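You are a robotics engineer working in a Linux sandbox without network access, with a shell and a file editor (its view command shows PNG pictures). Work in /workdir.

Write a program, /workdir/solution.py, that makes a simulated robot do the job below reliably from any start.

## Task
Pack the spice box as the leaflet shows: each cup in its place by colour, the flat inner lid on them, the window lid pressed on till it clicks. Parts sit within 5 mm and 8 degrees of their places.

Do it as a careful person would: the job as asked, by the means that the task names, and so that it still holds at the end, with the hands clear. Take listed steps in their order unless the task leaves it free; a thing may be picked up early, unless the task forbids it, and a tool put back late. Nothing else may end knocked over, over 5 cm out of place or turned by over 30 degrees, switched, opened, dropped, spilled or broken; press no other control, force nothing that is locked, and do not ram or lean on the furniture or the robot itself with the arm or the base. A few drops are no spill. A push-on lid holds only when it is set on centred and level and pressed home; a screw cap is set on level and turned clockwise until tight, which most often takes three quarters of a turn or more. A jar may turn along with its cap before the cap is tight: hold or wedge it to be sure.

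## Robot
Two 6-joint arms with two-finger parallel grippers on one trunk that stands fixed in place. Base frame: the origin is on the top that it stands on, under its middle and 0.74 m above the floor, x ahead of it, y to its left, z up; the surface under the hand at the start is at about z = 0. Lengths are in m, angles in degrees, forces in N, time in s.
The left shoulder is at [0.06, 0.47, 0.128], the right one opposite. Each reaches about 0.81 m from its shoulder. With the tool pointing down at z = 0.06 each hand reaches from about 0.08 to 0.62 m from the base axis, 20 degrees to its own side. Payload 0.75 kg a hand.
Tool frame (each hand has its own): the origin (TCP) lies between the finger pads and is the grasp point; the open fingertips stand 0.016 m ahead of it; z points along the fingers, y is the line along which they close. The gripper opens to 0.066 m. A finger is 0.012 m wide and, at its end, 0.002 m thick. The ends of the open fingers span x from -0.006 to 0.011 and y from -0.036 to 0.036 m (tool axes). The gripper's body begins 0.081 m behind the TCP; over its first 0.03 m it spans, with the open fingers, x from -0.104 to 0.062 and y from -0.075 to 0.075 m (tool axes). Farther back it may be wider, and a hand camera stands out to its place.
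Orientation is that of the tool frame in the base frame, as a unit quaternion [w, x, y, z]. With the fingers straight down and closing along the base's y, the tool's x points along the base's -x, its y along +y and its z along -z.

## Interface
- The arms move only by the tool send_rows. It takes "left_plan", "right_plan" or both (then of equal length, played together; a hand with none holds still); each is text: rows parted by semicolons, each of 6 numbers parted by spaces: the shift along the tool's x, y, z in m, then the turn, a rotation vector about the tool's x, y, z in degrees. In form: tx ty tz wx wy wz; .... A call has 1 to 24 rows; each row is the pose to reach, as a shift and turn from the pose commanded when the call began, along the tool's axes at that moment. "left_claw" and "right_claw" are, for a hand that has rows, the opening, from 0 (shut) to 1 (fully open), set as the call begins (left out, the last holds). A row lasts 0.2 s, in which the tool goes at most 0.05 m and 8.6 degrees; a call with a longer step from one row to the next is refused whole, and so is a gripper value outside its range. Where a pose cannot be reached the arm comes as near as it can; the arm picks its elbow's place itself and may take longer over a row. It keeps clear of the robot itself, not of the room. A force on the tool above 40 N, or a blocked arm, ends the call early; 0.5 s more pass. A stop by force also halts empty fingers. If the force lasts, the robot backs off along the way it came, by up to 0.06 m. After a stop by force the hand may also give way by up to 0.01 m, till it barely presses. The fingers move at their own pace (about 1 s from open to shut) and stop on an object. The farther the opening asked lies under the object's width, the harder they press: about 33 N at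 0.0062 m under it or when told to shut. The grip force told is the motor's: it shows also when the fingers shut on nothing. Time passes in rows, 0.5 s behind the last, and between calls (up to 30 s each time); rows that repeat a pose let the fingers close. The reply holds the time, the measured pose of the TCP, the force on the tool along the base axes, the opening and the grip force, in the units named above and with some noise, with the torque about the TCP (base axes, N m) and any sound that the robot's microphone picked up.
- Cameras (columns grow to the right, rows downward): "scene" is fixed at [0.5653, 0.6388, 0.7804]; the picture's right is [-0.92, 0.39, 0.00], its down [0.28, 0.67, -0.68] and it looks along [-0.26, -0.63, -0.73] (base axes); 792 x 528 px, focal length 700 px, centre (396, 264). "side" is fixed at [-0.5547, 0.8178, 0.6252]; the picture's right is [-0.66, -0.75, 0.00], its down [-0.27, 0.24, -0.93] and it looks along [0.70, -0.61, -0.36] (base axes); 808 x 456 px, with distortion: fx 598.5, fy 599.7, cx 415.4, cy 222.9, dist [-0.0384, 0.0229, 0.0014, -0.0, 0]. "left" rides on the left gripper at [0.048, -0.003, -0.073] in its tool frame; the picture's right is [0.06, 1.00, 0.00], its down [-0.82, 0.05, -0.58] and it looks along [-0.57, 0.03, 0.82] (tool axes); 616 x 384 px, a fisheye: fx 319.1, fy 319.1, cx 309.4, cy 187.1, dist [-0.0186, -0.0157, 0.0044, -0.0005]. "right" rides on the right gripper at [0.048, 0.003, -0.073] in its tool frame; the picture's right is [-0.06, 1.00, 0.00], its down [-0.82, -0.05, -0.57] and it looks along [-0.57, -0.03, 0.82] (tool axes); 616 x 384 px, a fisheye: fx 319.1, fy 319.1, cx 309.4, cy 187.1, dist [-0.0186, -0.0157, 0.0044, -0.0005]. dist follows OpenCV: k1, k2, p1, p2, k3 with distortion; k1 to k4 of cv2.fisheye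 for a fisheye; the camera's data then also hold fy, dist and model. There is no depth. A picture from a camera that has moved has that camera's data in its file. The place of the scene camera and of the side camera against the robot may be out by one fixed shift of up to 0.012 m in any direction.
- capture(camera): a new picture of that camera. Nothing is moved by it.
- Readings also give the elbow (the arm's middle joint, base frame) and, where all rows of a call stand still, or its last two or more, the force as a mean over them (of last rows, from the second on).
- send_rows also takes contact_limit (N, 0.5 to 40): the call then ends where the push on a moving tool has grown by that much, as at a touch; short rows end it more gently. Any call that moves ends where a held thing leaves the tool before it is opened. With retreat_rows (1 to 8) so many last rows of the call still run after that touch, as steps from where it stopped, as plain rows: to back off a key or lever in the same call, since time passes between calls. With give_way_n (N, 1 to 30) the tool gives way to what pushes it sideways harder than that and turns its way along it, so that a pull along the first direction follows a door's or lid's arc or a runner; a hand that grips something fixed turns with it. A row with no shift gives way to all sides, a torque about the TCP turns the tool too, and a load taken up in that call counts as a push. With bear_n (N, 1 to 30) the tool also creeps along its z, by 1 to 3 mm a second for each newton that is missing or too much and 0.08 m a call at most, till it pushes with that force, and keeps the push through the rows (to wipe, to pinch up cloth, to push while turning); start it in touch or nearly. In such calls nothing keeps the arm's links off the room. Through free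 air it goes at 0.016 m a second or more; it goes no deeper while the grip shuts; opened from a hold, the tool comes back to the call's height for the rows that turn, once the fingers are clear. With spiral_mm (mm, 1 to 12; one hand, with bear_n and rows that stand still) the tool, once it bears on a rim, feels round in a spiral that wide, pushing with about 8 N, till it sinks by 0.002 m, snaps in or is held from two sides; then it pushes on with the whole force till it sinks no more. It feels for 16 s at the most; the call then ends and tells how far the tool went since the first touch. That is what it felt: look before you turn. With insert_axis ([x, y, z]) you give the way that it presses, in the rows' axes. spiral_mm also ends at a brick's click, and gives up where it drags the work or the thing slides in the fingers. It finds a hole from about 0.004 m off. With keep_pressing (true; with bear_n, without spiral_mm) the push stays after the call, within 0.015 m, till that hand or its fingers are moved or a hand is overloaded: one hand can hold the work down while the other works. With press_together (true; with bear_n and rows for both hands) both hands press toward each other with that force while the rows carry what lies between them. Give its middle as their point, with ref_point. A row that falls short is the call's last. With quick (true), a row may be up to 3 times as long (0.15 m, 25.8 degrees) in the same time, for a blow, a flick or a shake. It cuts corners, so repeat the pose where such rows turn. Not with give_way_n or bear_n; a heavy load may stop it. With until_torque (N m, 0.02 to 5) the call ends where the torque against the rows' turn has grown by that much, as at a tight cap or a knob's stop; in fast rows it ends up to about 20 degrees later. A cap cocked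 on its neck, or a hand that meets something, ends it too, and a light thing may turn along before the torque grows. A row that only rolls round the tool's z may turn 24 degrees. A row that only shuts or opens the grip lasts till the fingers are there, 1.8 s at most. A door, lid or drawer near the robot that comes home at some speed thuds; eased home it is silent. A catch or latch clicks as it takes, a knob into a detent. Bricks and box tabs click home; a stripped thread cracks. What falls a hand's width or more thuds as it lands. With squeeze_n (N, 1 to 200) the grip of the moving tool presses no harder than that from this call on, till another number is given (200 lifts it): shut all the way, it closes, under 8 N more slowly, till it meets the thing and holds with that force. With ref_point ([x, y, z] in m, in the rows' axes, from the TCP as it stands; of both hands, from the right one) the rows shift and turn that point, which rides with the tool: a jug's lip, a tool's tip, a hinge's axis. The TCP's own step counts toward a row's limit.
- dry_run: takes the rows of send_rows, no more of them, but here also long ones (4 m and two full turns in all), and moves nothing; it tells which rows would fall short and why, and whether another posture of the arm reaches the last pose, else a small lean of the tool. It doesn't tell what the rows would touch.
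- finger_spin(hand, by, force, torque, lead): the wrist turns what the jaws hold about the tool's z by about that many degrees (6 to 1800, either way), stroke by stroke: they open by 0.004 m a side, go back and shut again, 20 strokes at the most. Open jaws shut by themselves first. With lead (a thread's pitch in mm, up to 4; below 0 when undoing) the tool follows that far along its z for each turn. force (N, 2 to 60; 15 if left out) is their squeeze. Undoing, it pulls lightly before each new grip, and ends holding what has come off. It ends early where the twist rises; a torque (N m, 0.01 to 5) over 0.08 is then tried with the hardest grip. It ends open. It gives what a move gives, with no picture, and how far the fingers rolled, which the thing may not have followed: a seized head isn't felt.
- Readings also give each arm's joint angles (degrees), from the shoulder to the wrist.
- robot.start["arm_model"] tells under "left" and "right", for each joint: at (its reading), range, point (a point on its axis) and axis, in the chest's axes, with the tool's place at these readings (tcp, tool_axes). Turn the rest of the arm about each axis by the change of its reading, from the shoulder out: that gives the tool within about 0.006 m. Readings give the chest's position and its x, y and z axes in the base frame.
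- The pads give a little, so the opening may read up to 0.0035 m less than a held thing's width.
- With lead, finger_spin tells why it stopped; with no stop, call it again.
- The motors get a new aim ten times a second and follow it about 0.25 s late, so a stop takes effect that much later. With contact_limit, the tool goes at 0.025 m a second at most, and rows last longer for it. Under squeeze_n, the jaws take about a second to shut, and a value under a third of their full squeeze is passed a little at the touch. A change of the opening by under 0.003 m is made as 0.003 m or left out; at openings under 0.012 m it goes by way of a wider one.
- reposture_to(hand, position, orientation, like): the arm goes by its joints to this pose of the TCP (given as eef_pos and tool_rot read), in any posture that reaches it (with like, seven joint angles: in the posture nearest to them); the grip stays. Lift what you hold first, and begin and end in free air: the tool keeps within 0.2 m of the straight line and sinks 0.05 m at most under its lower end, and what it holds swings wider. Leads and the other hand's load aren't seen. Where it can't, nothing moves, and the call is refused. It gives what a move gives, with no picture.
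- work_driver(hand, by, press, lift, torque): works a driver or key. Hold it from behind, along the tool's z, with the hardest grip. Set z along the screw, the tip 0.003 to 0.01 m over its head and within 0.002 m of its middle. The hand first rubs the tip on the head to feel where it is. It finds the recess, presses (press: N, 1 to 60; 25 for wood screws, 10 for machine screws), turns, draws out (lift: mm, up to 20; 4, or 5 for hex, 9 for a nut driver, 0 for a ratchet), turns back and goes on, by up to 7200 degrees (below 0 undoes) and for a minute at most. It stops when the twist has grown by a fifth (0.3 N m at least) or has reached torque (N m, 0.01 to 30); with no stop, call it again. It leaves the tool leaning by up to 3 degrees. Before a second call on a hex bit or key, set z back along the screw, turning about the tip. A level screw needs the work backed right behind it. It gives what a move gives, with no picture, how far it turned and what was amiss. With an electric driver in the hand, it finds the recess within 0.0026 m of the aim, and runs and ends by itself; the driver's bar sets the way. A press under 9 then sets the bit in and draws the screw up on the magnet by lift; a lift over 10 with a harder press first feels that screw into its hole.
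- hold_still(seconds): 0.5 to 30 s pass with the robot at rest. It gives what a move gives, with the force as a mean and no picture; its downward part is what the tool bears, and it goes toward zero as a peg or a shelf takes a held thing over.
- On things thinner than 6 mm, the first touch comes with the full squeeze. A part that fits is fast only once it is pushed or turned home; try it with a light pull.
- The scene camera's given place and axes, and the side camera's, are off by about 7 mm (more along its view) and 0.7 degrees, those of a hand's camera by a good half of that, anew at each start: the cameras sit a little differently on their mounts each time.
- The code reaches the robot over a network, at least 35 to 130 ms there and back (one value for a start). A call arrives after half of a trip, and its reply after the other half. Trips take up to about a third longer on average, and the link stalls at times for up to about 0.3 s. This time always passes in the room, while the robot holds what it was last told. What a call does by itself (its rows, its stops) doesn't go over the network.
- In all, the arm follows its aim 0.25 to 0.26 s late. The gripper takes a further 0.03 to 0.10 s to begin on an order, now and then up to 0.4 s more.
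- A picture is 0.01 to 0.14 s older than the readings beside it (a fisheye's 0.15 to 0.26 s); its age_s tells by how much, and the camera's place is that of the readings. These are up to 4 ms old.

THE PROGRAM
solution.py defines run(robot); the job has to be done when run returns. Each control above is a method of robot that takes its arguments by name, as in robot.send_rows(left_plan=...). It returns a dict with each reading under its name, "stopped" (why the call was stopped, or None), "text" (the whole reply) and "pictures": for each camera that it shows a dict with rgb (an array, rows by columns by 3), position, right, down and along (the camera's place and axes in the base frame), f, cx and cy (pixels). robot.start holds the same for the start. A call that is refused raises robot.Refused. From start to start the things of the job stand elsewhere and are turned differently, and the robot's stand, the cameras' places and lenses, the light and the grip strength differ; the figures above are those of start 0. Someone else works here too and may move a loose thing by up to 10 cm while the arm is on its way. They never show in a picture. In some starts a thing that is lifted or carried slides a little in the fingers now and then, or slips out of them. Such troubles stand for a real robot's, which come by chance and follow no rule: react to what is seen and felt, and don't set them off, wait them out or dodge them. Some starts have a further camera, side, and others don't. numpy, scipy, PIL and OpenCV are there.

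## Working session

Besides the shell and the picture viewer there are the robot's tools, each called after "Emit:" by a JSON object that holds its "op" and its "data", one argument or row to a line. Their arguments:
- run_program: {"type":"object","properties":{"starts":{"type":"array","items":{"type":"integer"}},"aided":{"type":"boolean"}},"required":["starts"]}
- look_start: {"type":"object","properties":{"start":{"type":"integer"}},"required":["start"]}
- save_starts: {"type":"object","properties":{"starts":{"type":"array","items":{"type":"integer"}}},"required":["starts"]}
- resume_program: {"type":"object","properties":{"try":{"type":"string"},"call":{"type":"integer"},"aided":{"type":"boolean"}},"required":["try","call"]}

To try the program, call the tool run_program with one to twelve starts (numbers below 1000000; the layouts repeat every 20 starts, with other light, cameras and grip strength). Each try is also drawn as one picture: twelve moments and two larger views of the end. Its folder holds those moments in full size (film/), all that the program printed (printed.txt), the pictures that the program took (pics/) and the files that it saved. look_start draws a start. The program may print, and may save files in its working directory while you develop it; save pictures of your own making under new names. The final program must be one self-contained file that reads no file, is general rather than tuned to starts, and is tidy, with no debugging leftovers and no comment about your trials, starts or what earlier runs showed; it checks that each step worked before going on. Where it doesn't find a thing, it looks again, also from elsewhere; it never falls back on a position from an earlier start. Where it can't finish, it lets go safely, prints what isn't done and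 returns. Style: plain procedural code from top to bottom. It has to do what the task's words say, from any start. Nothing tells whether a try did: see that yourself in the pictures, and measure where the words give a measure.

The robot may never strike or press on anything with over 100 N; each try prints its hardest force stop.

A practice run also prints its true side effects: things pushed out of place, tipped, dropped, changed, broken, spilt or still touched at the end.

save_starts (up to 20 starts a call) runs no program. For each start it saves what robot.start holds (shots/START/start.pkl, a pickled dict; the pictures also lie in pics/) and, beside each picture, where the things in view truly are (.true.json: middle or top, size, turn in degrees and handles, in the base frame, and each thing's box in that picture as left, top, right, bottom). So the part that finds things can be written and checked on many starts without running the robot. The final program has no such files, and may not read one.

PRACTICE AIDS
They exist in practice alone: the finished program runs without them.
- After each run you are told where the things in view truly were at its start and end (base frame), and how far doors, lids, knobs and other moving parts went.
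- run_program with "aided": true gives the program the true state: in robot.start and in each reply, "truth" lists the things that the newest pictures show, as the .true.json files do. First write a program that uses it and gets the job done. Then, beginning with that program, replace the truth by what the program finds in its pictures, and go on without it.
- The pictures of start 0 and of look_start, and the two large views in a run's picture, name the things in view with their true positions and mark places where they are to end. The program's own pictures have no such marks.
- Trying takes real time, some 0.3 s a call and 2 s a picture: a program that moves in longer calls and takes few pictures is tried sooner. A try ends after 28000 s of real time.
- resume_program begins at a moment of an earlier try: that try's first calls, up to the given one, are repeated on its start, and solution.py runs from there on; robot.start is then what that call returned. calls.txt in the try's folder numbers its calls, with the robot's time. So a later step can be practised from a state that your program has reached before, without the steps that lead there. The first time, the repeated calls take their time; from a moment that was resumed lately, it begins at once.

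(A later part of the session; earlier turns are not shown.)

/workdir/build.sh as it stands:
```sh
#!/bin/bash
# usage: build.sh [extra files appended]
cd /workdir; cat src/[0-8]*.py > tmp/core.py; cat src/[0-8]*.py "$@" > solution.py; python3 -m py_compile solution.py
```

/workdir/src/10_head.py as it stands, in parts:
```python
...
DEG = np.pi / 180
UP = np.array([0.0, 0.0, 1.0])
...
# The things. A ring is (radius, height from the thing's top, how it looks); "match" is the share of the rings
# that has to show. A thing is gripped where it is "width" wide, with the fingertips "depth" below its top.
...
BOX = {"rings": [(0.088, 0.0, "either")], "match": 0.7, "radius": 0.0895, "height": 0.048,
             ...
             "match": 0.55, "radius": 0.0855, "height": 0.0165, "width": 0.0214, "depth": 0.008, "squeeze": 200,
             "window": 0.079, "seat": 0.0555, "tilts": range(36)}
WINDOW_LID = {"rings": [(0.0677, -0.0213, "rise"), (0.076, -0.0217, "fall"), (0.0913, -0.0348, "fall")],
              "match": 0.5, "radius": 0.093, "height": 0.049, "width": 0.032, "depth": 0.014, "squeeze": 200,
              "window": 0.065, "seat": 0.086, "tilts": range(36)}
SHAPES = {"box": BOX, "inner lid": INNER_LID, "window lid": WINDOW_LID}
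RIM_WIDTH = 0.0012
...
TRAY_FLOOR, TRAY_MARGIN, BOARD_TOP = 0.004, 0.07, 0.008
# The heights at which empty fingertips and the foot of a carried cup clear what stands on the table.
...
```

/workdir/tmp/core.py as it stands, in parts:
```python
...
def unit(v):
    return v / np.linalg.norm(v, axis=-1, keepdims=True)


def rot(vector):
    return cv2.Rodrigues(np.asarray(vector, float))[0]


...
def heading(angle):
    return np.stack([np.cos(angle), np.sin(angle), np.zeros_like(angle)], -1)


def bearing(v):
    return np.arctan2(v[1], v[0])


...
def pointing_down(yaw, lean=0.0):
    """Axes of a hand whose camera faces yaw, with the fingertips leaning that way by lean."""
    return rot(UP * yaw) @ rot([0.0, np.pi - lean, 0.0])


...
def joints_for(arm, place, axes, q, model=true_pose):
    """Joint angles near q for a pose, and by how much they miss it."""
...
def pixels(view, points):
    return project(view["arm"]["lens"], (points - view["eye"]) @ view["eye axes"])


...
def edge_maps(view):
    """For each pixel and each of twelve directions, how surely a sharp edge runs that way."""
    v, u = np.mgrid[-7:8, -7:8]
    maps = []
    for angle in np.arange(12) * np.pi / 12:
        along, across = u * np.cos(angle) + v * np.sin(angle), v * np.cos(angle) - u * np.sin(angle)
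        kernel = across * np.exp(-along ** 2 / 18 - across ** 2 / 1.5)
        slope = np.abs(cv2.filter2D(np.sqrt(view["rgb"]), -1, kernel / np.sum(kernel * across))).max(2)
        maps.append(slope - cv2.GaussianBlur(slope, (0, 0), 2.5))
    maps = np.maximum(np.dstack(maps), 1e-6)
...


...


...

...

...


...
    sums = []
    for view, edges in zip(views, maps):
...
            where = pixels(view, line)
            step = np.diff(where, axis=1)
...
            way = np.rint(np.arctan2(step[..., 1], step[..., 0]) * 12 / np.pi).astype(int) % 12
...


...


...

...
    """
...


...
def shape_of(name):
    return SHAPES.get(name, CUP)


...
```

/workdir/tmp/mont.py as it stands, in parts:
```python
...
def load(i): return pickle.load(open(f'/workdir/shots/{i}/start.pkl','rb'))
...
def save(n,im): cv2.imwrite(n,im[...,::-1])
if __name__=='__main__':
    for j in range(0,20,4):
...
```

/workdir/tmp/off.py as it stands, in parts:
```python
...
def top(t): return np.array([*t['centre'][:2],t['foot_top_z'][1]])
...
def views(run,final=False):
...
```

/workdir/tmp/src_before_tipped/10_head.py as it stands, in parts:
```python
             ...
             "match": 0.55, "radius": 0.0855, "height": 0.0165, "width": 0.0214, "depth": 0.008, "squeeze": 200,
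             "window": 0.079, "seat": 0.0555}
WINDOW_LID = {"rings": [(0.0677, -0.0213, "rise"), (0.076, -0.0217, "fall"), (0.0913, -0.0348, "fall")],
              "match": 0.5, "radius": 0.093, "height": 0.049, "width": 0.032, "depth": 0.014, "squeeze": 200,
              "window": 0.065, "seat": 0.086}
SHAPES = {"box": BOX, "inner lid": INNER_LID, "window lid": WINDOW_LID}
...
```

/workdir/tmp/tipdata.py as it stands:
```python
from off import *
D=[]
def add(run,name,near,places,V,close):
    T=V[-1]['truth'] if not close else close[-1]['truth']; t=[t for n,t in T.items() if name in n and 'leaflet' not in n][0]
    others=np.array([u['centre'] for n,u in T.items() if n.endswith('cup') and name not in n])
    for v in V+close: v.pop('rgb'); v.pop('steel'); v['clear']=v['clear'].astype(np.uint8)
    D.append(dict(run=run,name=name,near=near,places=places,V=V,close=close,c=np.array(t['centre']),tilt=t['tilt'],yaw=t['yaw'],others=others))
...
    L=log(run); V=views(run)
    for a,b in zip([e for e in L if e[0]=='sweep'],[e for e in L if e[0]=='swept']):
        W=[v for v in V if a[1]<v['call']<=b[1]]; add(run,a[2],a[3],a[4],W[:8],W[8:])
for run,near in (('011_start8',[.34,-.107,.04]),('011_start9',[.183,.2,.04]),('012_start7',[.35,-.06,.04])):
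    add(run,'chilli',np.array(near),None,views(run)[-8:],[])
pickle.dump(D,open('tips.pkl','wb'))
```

View /workdir/tmp/l.png

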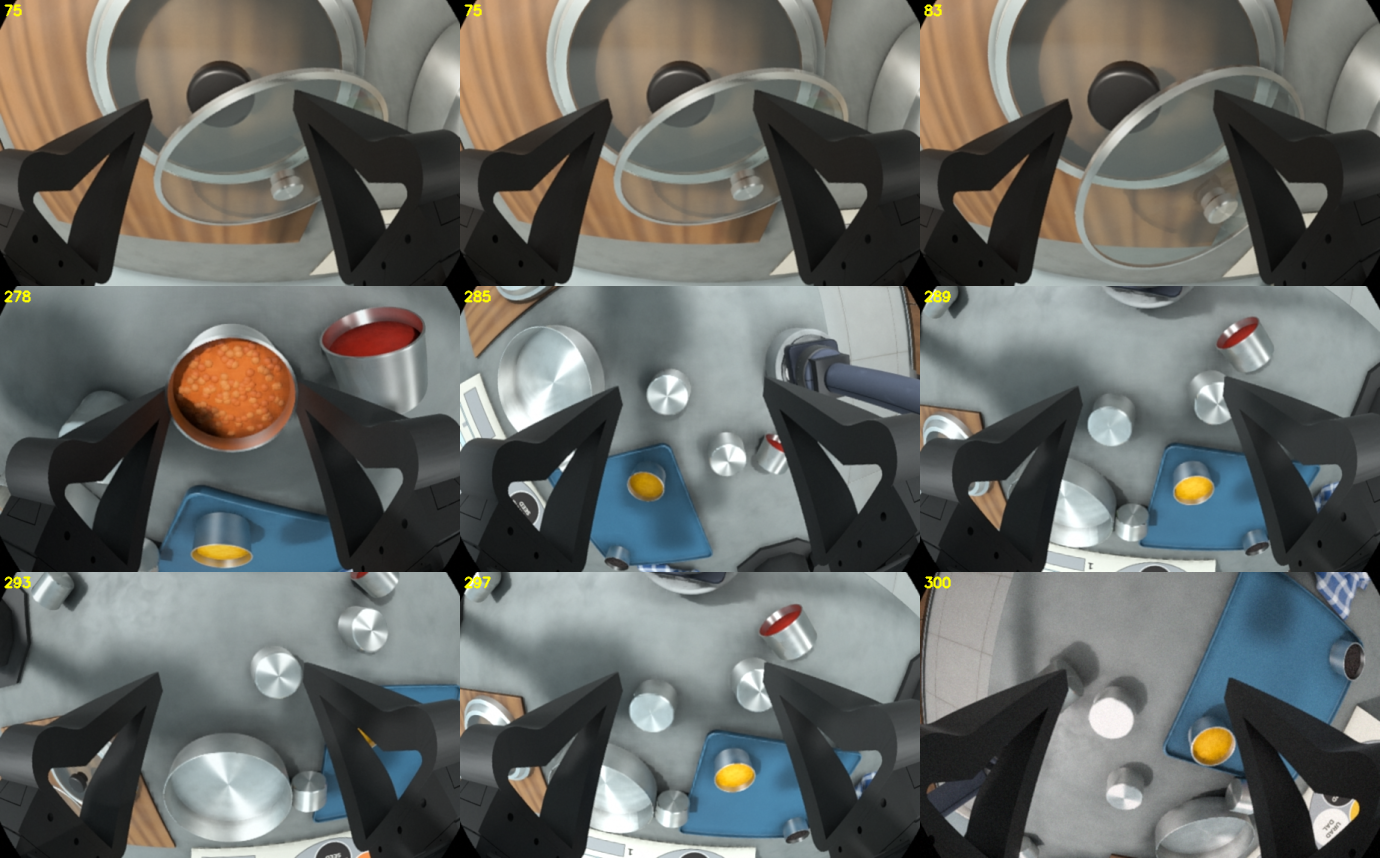

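```bash
cd /workdir; cp -r src tmp/src_before_tipped; cat > src/35_outline.py <<'E'


# ---------------------------------------------------------------- things that lie askew

def edge_maps(view):
    """For each pixel and each of twelve directions, how surely a sharp edge runs that way."""
    v, u = np.mgrid[-7:8, -7:8]
    maps = []
    for angle in np.arange(12) * np.pi / 12:
        along, across = u * np.cos(angle) + v * np.sin(angle), v * np.cos(angle) - u * np.sin(angle)
        kernel = across * np.exp(-along ** 2 / 18 - across ** 2 / 1.5)
        slope = np.abs(cv2.filter2D(np.sqrt(view["rgb"]), -1, kernel / np.sum(kernel * across))).max(2)
        maps.append(slope - cv2.GaussianBlur(slope, (0, 0), 2.5))
    maps = np.maximum(np.dstack(maps), 1e-6)
    return np.tanh(maps / 0.05) * (maps / maps.max(2, keepdims=True)) ** 2


def widened(edges, reach):
    """Edge maps that forgive a miss of some pixels, and give nothing for clutter that runs every way."""
    edges = cv2.dilate(edges, cv2.getStructuringElement(cv2.MORPH_ELLIPSE, (2 * reach + 1, 2 * reach + 1)))
    edges = cv2.GaussianBlur(edges, (0, 0), 0.6 + 0.4 * reach)
    return edges - edges.mean(2, keepdims=True)


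def outline_of(shape, eye, middles, axes, count):
    """The lines by which a thing shows in each of many poses, each with a mask of its pieces that face the eye."""
    middles, axes, half = middles[:, None], axes[:, None], shape["height"] / 2
    above = np.sum((eye - middles) * axes, 2)
    beside = np.cross(axes, eye - middles)
    graze = np.arccos(np.minimum(shape["radius"] / np.linalg.norm(beside, axis=2), 1))
    beside = unit(beside)
    front = np.cross(beside, axes)

    def circle(radius, z, angles):
        return middles + axes * z + radius * (front * np.cos(angles)[..., None] + beside * np.sin(angles)[..., None])

    angles = np.linspace(-np.pi, np.pi, count + 1)
    near_side = np.abs(angles[1:] - np.pi / count) < graze
    if "foot" not in shape:
        return [(circle(radius, z + half, angles), above > 0) for radius, z, _ in shape["rings"]]
    sides = [np.linspace(circle(shape["radius"], half, angle)[:, 0], circle(shape["foot"], -half, angle)[:, 0],
                         count // 4 + 1, axis=1) for angle in (graze, -graze)]
    return [(circle(shape["radius"], half, angles), near_side | (above > half)),
            (circle(shape["foot"], -half, angles), near_side | (above < -half)),
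            *[(side, graze > 35 * DEG) for side in sides]]


def outline_scores(views, maps, shape, middles, axes, count):
    """How well a thing's outline lies on the edges in some pictures, for each of many poses."""
    sums = []
    for view, edges in zip(views, maps):
        for line, shown in outline_of(shape, view["eye"], middles, axes, count):
            where = pixels(view, line)
            step = np.diff(where, axis=1)
            spot = np.clip(np.rint(where[:, 1:] - step / 2), 0, np.array(edges.shape[1::-1]) - 1).astype(int)
            way = np.rint(np.arctan2(step[..., 1], step[..., 0]) * 12 / np.pi).astype(int) % 12
            length = shown * view["clear"][spot[..., 1], spot[..., 0]] * np.hypot(step[..., 0], step[..., 1])
            sums.append([np.sum(length * edges[spot[..., 1], spot[..., 0], way], 1), length.sum(1) + 15])
    found, length = np.reshape(sums, (len(views), -1, 2, len(middles))).sum(0).swapaxes(0, 1)
    return 0.7 * np.mean(found / length, 0) + 0.3 * np.min(found / length, 0)


def resting_poses(shape, near, span):
    """Many poses, as middles and axes, in which a thing may have come to rest within span of near."""
    rng, count = np.random.default_rng(0), int(3e6 * span ** 2)
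    tilts = rng.choice(shape["tilts"], count) * DEG
    axes = heading(rng.uniform(-np.pi, np.pi, count)) * np.sin(tilts)[:, None] + UP * np.cos(tilts)[:, None]
    middles = near + rng.uniform(-span, span, (count, 3))
    middles[:, 2] = (shape["radius"] * np.sin(tilts) + shape["height"] / 2 * np.abs(np.cos(tilts))
                     + np.maximum(rng.uniform(-0.1, 0.055, count), 0.003))
    return middles, axes


def best_pose(views, shape, middles, axes, taken, rounds):
    """Sift poses: keep the best ones that differ, try others near them, and so on. Returns score, middle and axis.

    Each round is (forgiven pixels, pieces to a circle, poses to keep). No pose may lie at a taken place.
    """
    rng = np.random.default_rng(0)
    sharp = [edge_maps(view) for view in views]
    for reach, count, keep in rounds:
        parents = np.arange(max(len(middles), 1500 + 20 * keep)) % len(middles)
        scatter = 0.001 * (reach + 1) * rng.uniform(0.2, 1, (len(parents), 1))
        scatter[:len(middles)] = 0
        middles = middles[parents] + scatter * rng.normal(size=(len(parents), 3))
        axes = unit(axes[parents] + 1.4 * scatter / shape["radius"] * rng.normal(size=(len(parents), 3)))
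        maps = [widened(edges, reach) for edges in sharp]
        scores = np.concatenate([outline_scores(views, maps, shape, middles[k:k + 2000], axes[k:k + 2000], count)
                                 for k in range(0, len(middles), 2000)])
        for place, room in taken:
            scores[np.linalg.norm(middles - place, axis=1) < room] = -1
        order = np.argsort(-scores)
        cells = np.rint(np.hstack([middles, axes * shape["radius"]])[order] / 0.015)
        kept = order[np.sort(np.unique(cells, axis=0, return_index=True)[1])[:keep]]
        middles, axes = middles[kept], axes[kept]
    return scores.max(), middles[0], axes[0]
E
python3 - <<'E'
import re
p='src/10_head.py'; s=open(p).read()
s=s.replace('''with the fingertips "depth" below its top.
CUP = {"rings": [(0.0274, 0.0, "rim")], "match": 0.62, "radius": 0.028, "height": 0.036,
       "width": 0.056, "depth": 0.008, "squeeze": 20, "window": 0.0}''','''with the fingertips "depth" below its top.
# "tilts" are angles, in degrees, at which it may come to rest after a fall.
CUP = {"rings": [(0.0274, 0.0, "rim")], "match": 0.62, "radius": 0.028, "foot": 0.026, "height": 0.036,
       "width": 0.056, "depth": 0.008, "squeeze": 20, "window": 0.0,
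       "tilts": [0, 15, 30, 45, 60, 75, 120, 180] + [87] * 6}''')
s=s.replace('''"seat": 0.0555}''','''"seat": 0.0555, "tilts": range(36)}''').replace('''"seat": 0.086}''','''"seat": 0.086, "tilts": range(36)}''')
s=s.replace('''RIM_WIDTH = 0.0012
''','''RIM_WIDTH = 0.0012
# The rounds in which the outline of a fallen thing is sought, from afar and from close by.
WIDE_SEARCH = ((4, 12, 1500), (3, 16, 500), (2, 20, 150), (2, 24, 60), (1, 24, 30), (1, 32, 1))
CLOSE_SEARCH = ((4, 20, 100), (2, 32, 40), (2, 32, 20), (1, 40, 10), (1, 40, 10), (0, 48, 10), (0, 48, 1))
''')
open(p,'w').write(s)
E
./build.sh tmp/dbg.py; cd tmp
python3 - <<'E'
s=open('tipdata.py').read()
s=s.replace("if name in n][0]","if name in n and 'leaflet' not in n][0]").replace("for s in (10,11,14,15,16):\n    run=f'012_start{s}';","for run in [f'012_start{s}' for s in (10,11,14,15,16)]+[f'013_start{s}' for s in (17,18,19,20,27)]:\n   ")
open('tipdata.py','w').write(s[:s.index('ims=[]')])
E
python3 tipdata.py
cat > tip.py <<'E'
from off import *
import time
cv2.setNumThreads(1)
D=pickle.load(open('tips.pkl','rb'))
def prep(V):
    V=[dict(v,rgb=cv2.GaussianBlur(v['raw'].astype(np.float32),(0,0),.6),clear=v['clear'].astype(np.float32)) for v in V]
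    for v in V: v['steel']=v['rgb'].min(2)
    return V
def one(i):
    d=D[i]; t0=time.time(); sh=shape_of(d['name']); taken=[(o,.034) for o in d['others']] if sh is CUP else []
    s,m,a=best_pose(prep(d['V']),sh,*resting_poses(sh,d['near'],.2),taken,WIDE_SEARCH)
    t='%2d %-4s t%3d | %.2f %s %3.0f'%(i,d['name'][:4],d['tilt'],s,((m-d['c'])*1e3).round(),np.arccos(a[2])/DEG)
    if d['close']:
        C=prep(d['close'])
        s2,m2,a2=best_pose(C,sh,np.array([m,m]),np.array([a,-a]),taken,CLOSE_SEARCH)
        f=m+[.0,.07,0]; s3=best_pose(C,sh,np.array([f,f]),np.array([a,-a]),taken+[(m2,.04)],CLOSE_SEARCH)[0]
        t+=' | %.2f %s %3.0f az %4.0f false %.2f'%(s2,((m2-d['c'])*1e3).round(),np.arccos(a2[2])/DEG,bearing(a2)/DEG,s3)
    return t+' %.0fs'%(time.time()-t0)
if __name__=='__main__':
    from multiprocessing import Pool
    with Pool(2) as p: print('\n'.join(p.map(one,eval(sys.argv[1]))).replace('. ',' ').replace('.]',']'))
E
export OMP_NUM_THREADS=1 OPENBLAS_NUM_THREADS=1; python3 tip.py 'range(35)'
```

```text
 0 chil t 87 | 0.16 [-3  3  4]  80 | 0.34 [-4  4 -2]  88 az  -16 false 0.07 16s
 1 card t 10 | 0.28 [-3  5 -2]  14 | 0.30 [-4  5  2]  12 az   75 false 0.06 19s
 2 cumi t180 | 0.23 [-4  3  2] 179 | 0.29 [-4  3  2] 178 az   33 false 0.09 17s
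 3 urad t 12 | 0.21 [-4  4 -2]  11 | 0.27 [-5  2  1]  14 az -135 false 0.10 17s
 4 maso t 88 | 0.23 [-3  4  1]  86 | 0.32 [-3  3  0]  87 az  -13 false 0.07 17s
 5 turm t 70 | 0.27 [-3  3 -1]  72 | 0.34 [-4  3 -1]  71 az  148 false 0.10 16s
 6 cumi t 18 | 0.22 [-2 -0  1]  20 | 0.22 [-4 -1 -2]  11 az  167 false 0.07 17s
 7 urad t 87 | 0.27 [1 1 2]  85 | 0.42 [ 0  1 -0]  87 az   13 false 0.09 16s
 8 urad t 21 | 0.20 [-9 -1 -2]  22 | 0.23 [-9 -1 -2]  22 az -178 false 0.09 16s
 9 maso t 87 | 0.30 [-8 -1  2]  88 | 0.26 [-8 -2  2]  87 az  145 false 0.07 15s
10 must t 87 | 0.22 [-6 -1  1]  95 | 0.27 [-7 -1  1]  88 az    5 false 0.12 16s
11 turm t 86 | 0.25 [-9 -1 -3]  85 | 0.25 [-8 -1 -0]  86 az  157 false 0.05 15s
12 chil t 87 | 0.27 [-7 -1  1]  89 | 0.24 [-8  0  1]  90 az  -27 false 0.10 16s
13 card t 87 | 0.22 [-8 -1  5]  89 | 0.23 [-7 -1  1]  88 az -116 false 0.08 16s
14 cumi t 87 | 0.20 [-5 -2 -1]  87 | 0.26 [-6 -1  1]  87 az  -41 false 0.08 15s
15 urad t 87 | 0.21 [-6 -1  0]  85 | 0.19 [-5 -1 -1]  84 az    0 false 0.10 16s
16 maso t180 | 0.31 [-6 -2 -1] 179 | 0.35 [-8 -1  2] 179 az   47 false 0.13 16s
17 must t 73 | 0.23 [-8  0  1]  71 | 0.31 [-8  1  1]  73 az  114 false 0.09 16s
18 turm t 54 | 0.23 [-6 -1  0]  57 | 0.23 [-5 -1  1]  56 az  -17 false 0.06 17s
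19 chil t 87 | 0.22 [ 1 -3  1]  94 | 0.37 [ 1 -5  0]  88 az  -98 false 0.07 16s
20 card t 87 | 0.16 [-2 -9  7]  85 | 0.24 [ 1 -5  2]  86 az    4 false 0.09 16s
21 cumi t180 | 0.21 [ 1 -4  3] 179 | 0.32 [ 1 -3 -1] 179 az -139 false 0.06 17s
22 inne t 21 | 0.22 [  61 -207    2]  37 | 0.27 [  62 -208   -5] 137 az   94 false 0.25 19s
23 wind t 13 | 0.44 [-1 -3  1]  13 | 0.44 [-0 -3 -1]  13 az  -92 false 0.04 17s
24 wind t 14 | 0.45 [-8 -1 -2]  14 | 0.55 [-8 -1 -1]  13 az  -93 false 0.05 17s
25 inne t 14 | 0.35 [-9 -2  1]  15 | 0.37 [-8 -2 -1]  14 az   60 false 0.09 17s
26 inne t 13 | 0.37 [ 2 -0 -1]  13 | 0.48 [ 1 -1  1]  13 az   45 false 0.04 19s
27 wind t 17 | 0.36 [-1  2  3]  18 | 0.50 [1 0 1]  17 az  -91 false 0.08 17s
28 inne t 19 | 0.39 [-4 -5 -1]  18 | 0.47 [-4 -6 -0]  19 az   31 false 0.04 16s
29 wind t 15 | 0.48 [-3 -6  1]  15 | 0.53 [-3 -5 -1]  14 az  -89 false 0.07 18s
30 wind t 15 | 0.48 [-3 -3  1]  14 | 0.58 [-3 -3  1]  14 az  -91 false 0.06 17s
31 inne t 30 | 0.29 [-1 -3 -0]  29 | 0.31 [-1 -4  1]  30 az   86 false 0.13 16s
32 chil t 87 | 0.20 [ 1 -5  0]  89 10s
33 chil t 87 | 0.20 [-13   4   2]  85 11s
34 chil t 87 | 0.31 [ 1 -3 -1]  88 11s
```

```bash
cd /workdir; sed -i 's/(circle(radius, z + half, angles), above > 0) for/(circle(radius, z + half, angles), above > 0.08) for/' src/35_outline.py; ./build.sh tmp/dbg.py; cd tmp; export OMP_NUM_THREADS=1 OPENBLAS_NUM_THREADS=1; python3 tip.py '[22,31]'; python3 - <<'E'
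from off import *
np.set_printoptions(precision=0)
V=views('011_start8'); arms={v['arm']['name']:v['arm'] for v in V}
a=arms['right']; print(np.linalg.norm(np.diff(a['points'],axis=0),axis=1).round(4)*1000)
for spot in ([.11,.06,.04],[.18,-.03,.04],[.2,-.09,.04],[.33,-.2,.06]):
    spot=np.array(spot); b=bearing(spot-a['shoulder'])
    q=joints_for(a,spot,pointing_down(b),a['zero'])[0]; print(spot*100,q/DEG)
    for off in (0,-30,30,60):
        h=heading(b+off*DEG); qq=q
        for t in np.linspace(0,50,11): qq,m=joints_for(a,spot,rot(np.cross(h,UP)*t*DEG)@pointing_down(b),qq)
        print('   ',off,qq/DEG,round(m,4))
E
```

```text
22 inne t 21 | 0.33 [-0 -5  1]  21 | 0.42 [-0 -5 -1]  20 az   63 false 0.04 17s
31 inne t 30 | 0.28 [-1 -3  1]  30 | 0.32 [-1 -4  1]  30 az   86 false 0.12 18s
[ 48. 306. 200. 100. 105.]
[11.  6.  4.] [85. 41. 60.  1. 78. -1.]
    0 [ 85.  19. 115.   1.  -5.  -1.] 0.0
    -30 [ 97.  23. 108. -76.  31.  75.] 0.0
    30 [ 73.  24. 108.  79.  31. -76.] 0.0
    60 [ 67.  35.  87.  60.  61. -50.] 0.0
[18. -3.  4.] [75. 26. 87.  1. 67. -1.]
    0 [ 75.   9. 132.   1. -11.  -1.] 0.0
    -30 [ 90.  13. 125. -86.  32.  89.] 0.0
    30 [ 60.  13. 125.  89.  32. -90.] 0.0
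    60 [ 54.  24. 107.  63.  59. -60.] 0.0
[20. -9.  4.] [ 70.  17. 101.   1.  61.  -1.]
    0 [ 70.   1. 143.   1. -15.  -1.] 0.0
    -30 [ 87.   6. 136. -90.  34.  96.] 0.0
    30 [ 52.   7. 136.  92.  34. -97.] 0.0
    60 [ 46.  18. 118.  64.  58. -67.] 0.0
[ 33. -20.   6.] [ 45.  11. 105.   1.  63.  -1.]
    0 [ 45.  -6. 146.   0. -10.  -0.] 0.0
    -30 [ 64.  -0. 139. -84.  35.  90.] 0.0
    30 [ 26.  -0. 139.  86.  35. -92.] 0.0
    60 [ 20.  12. 122.  62.  60. -65.] 0.0
```

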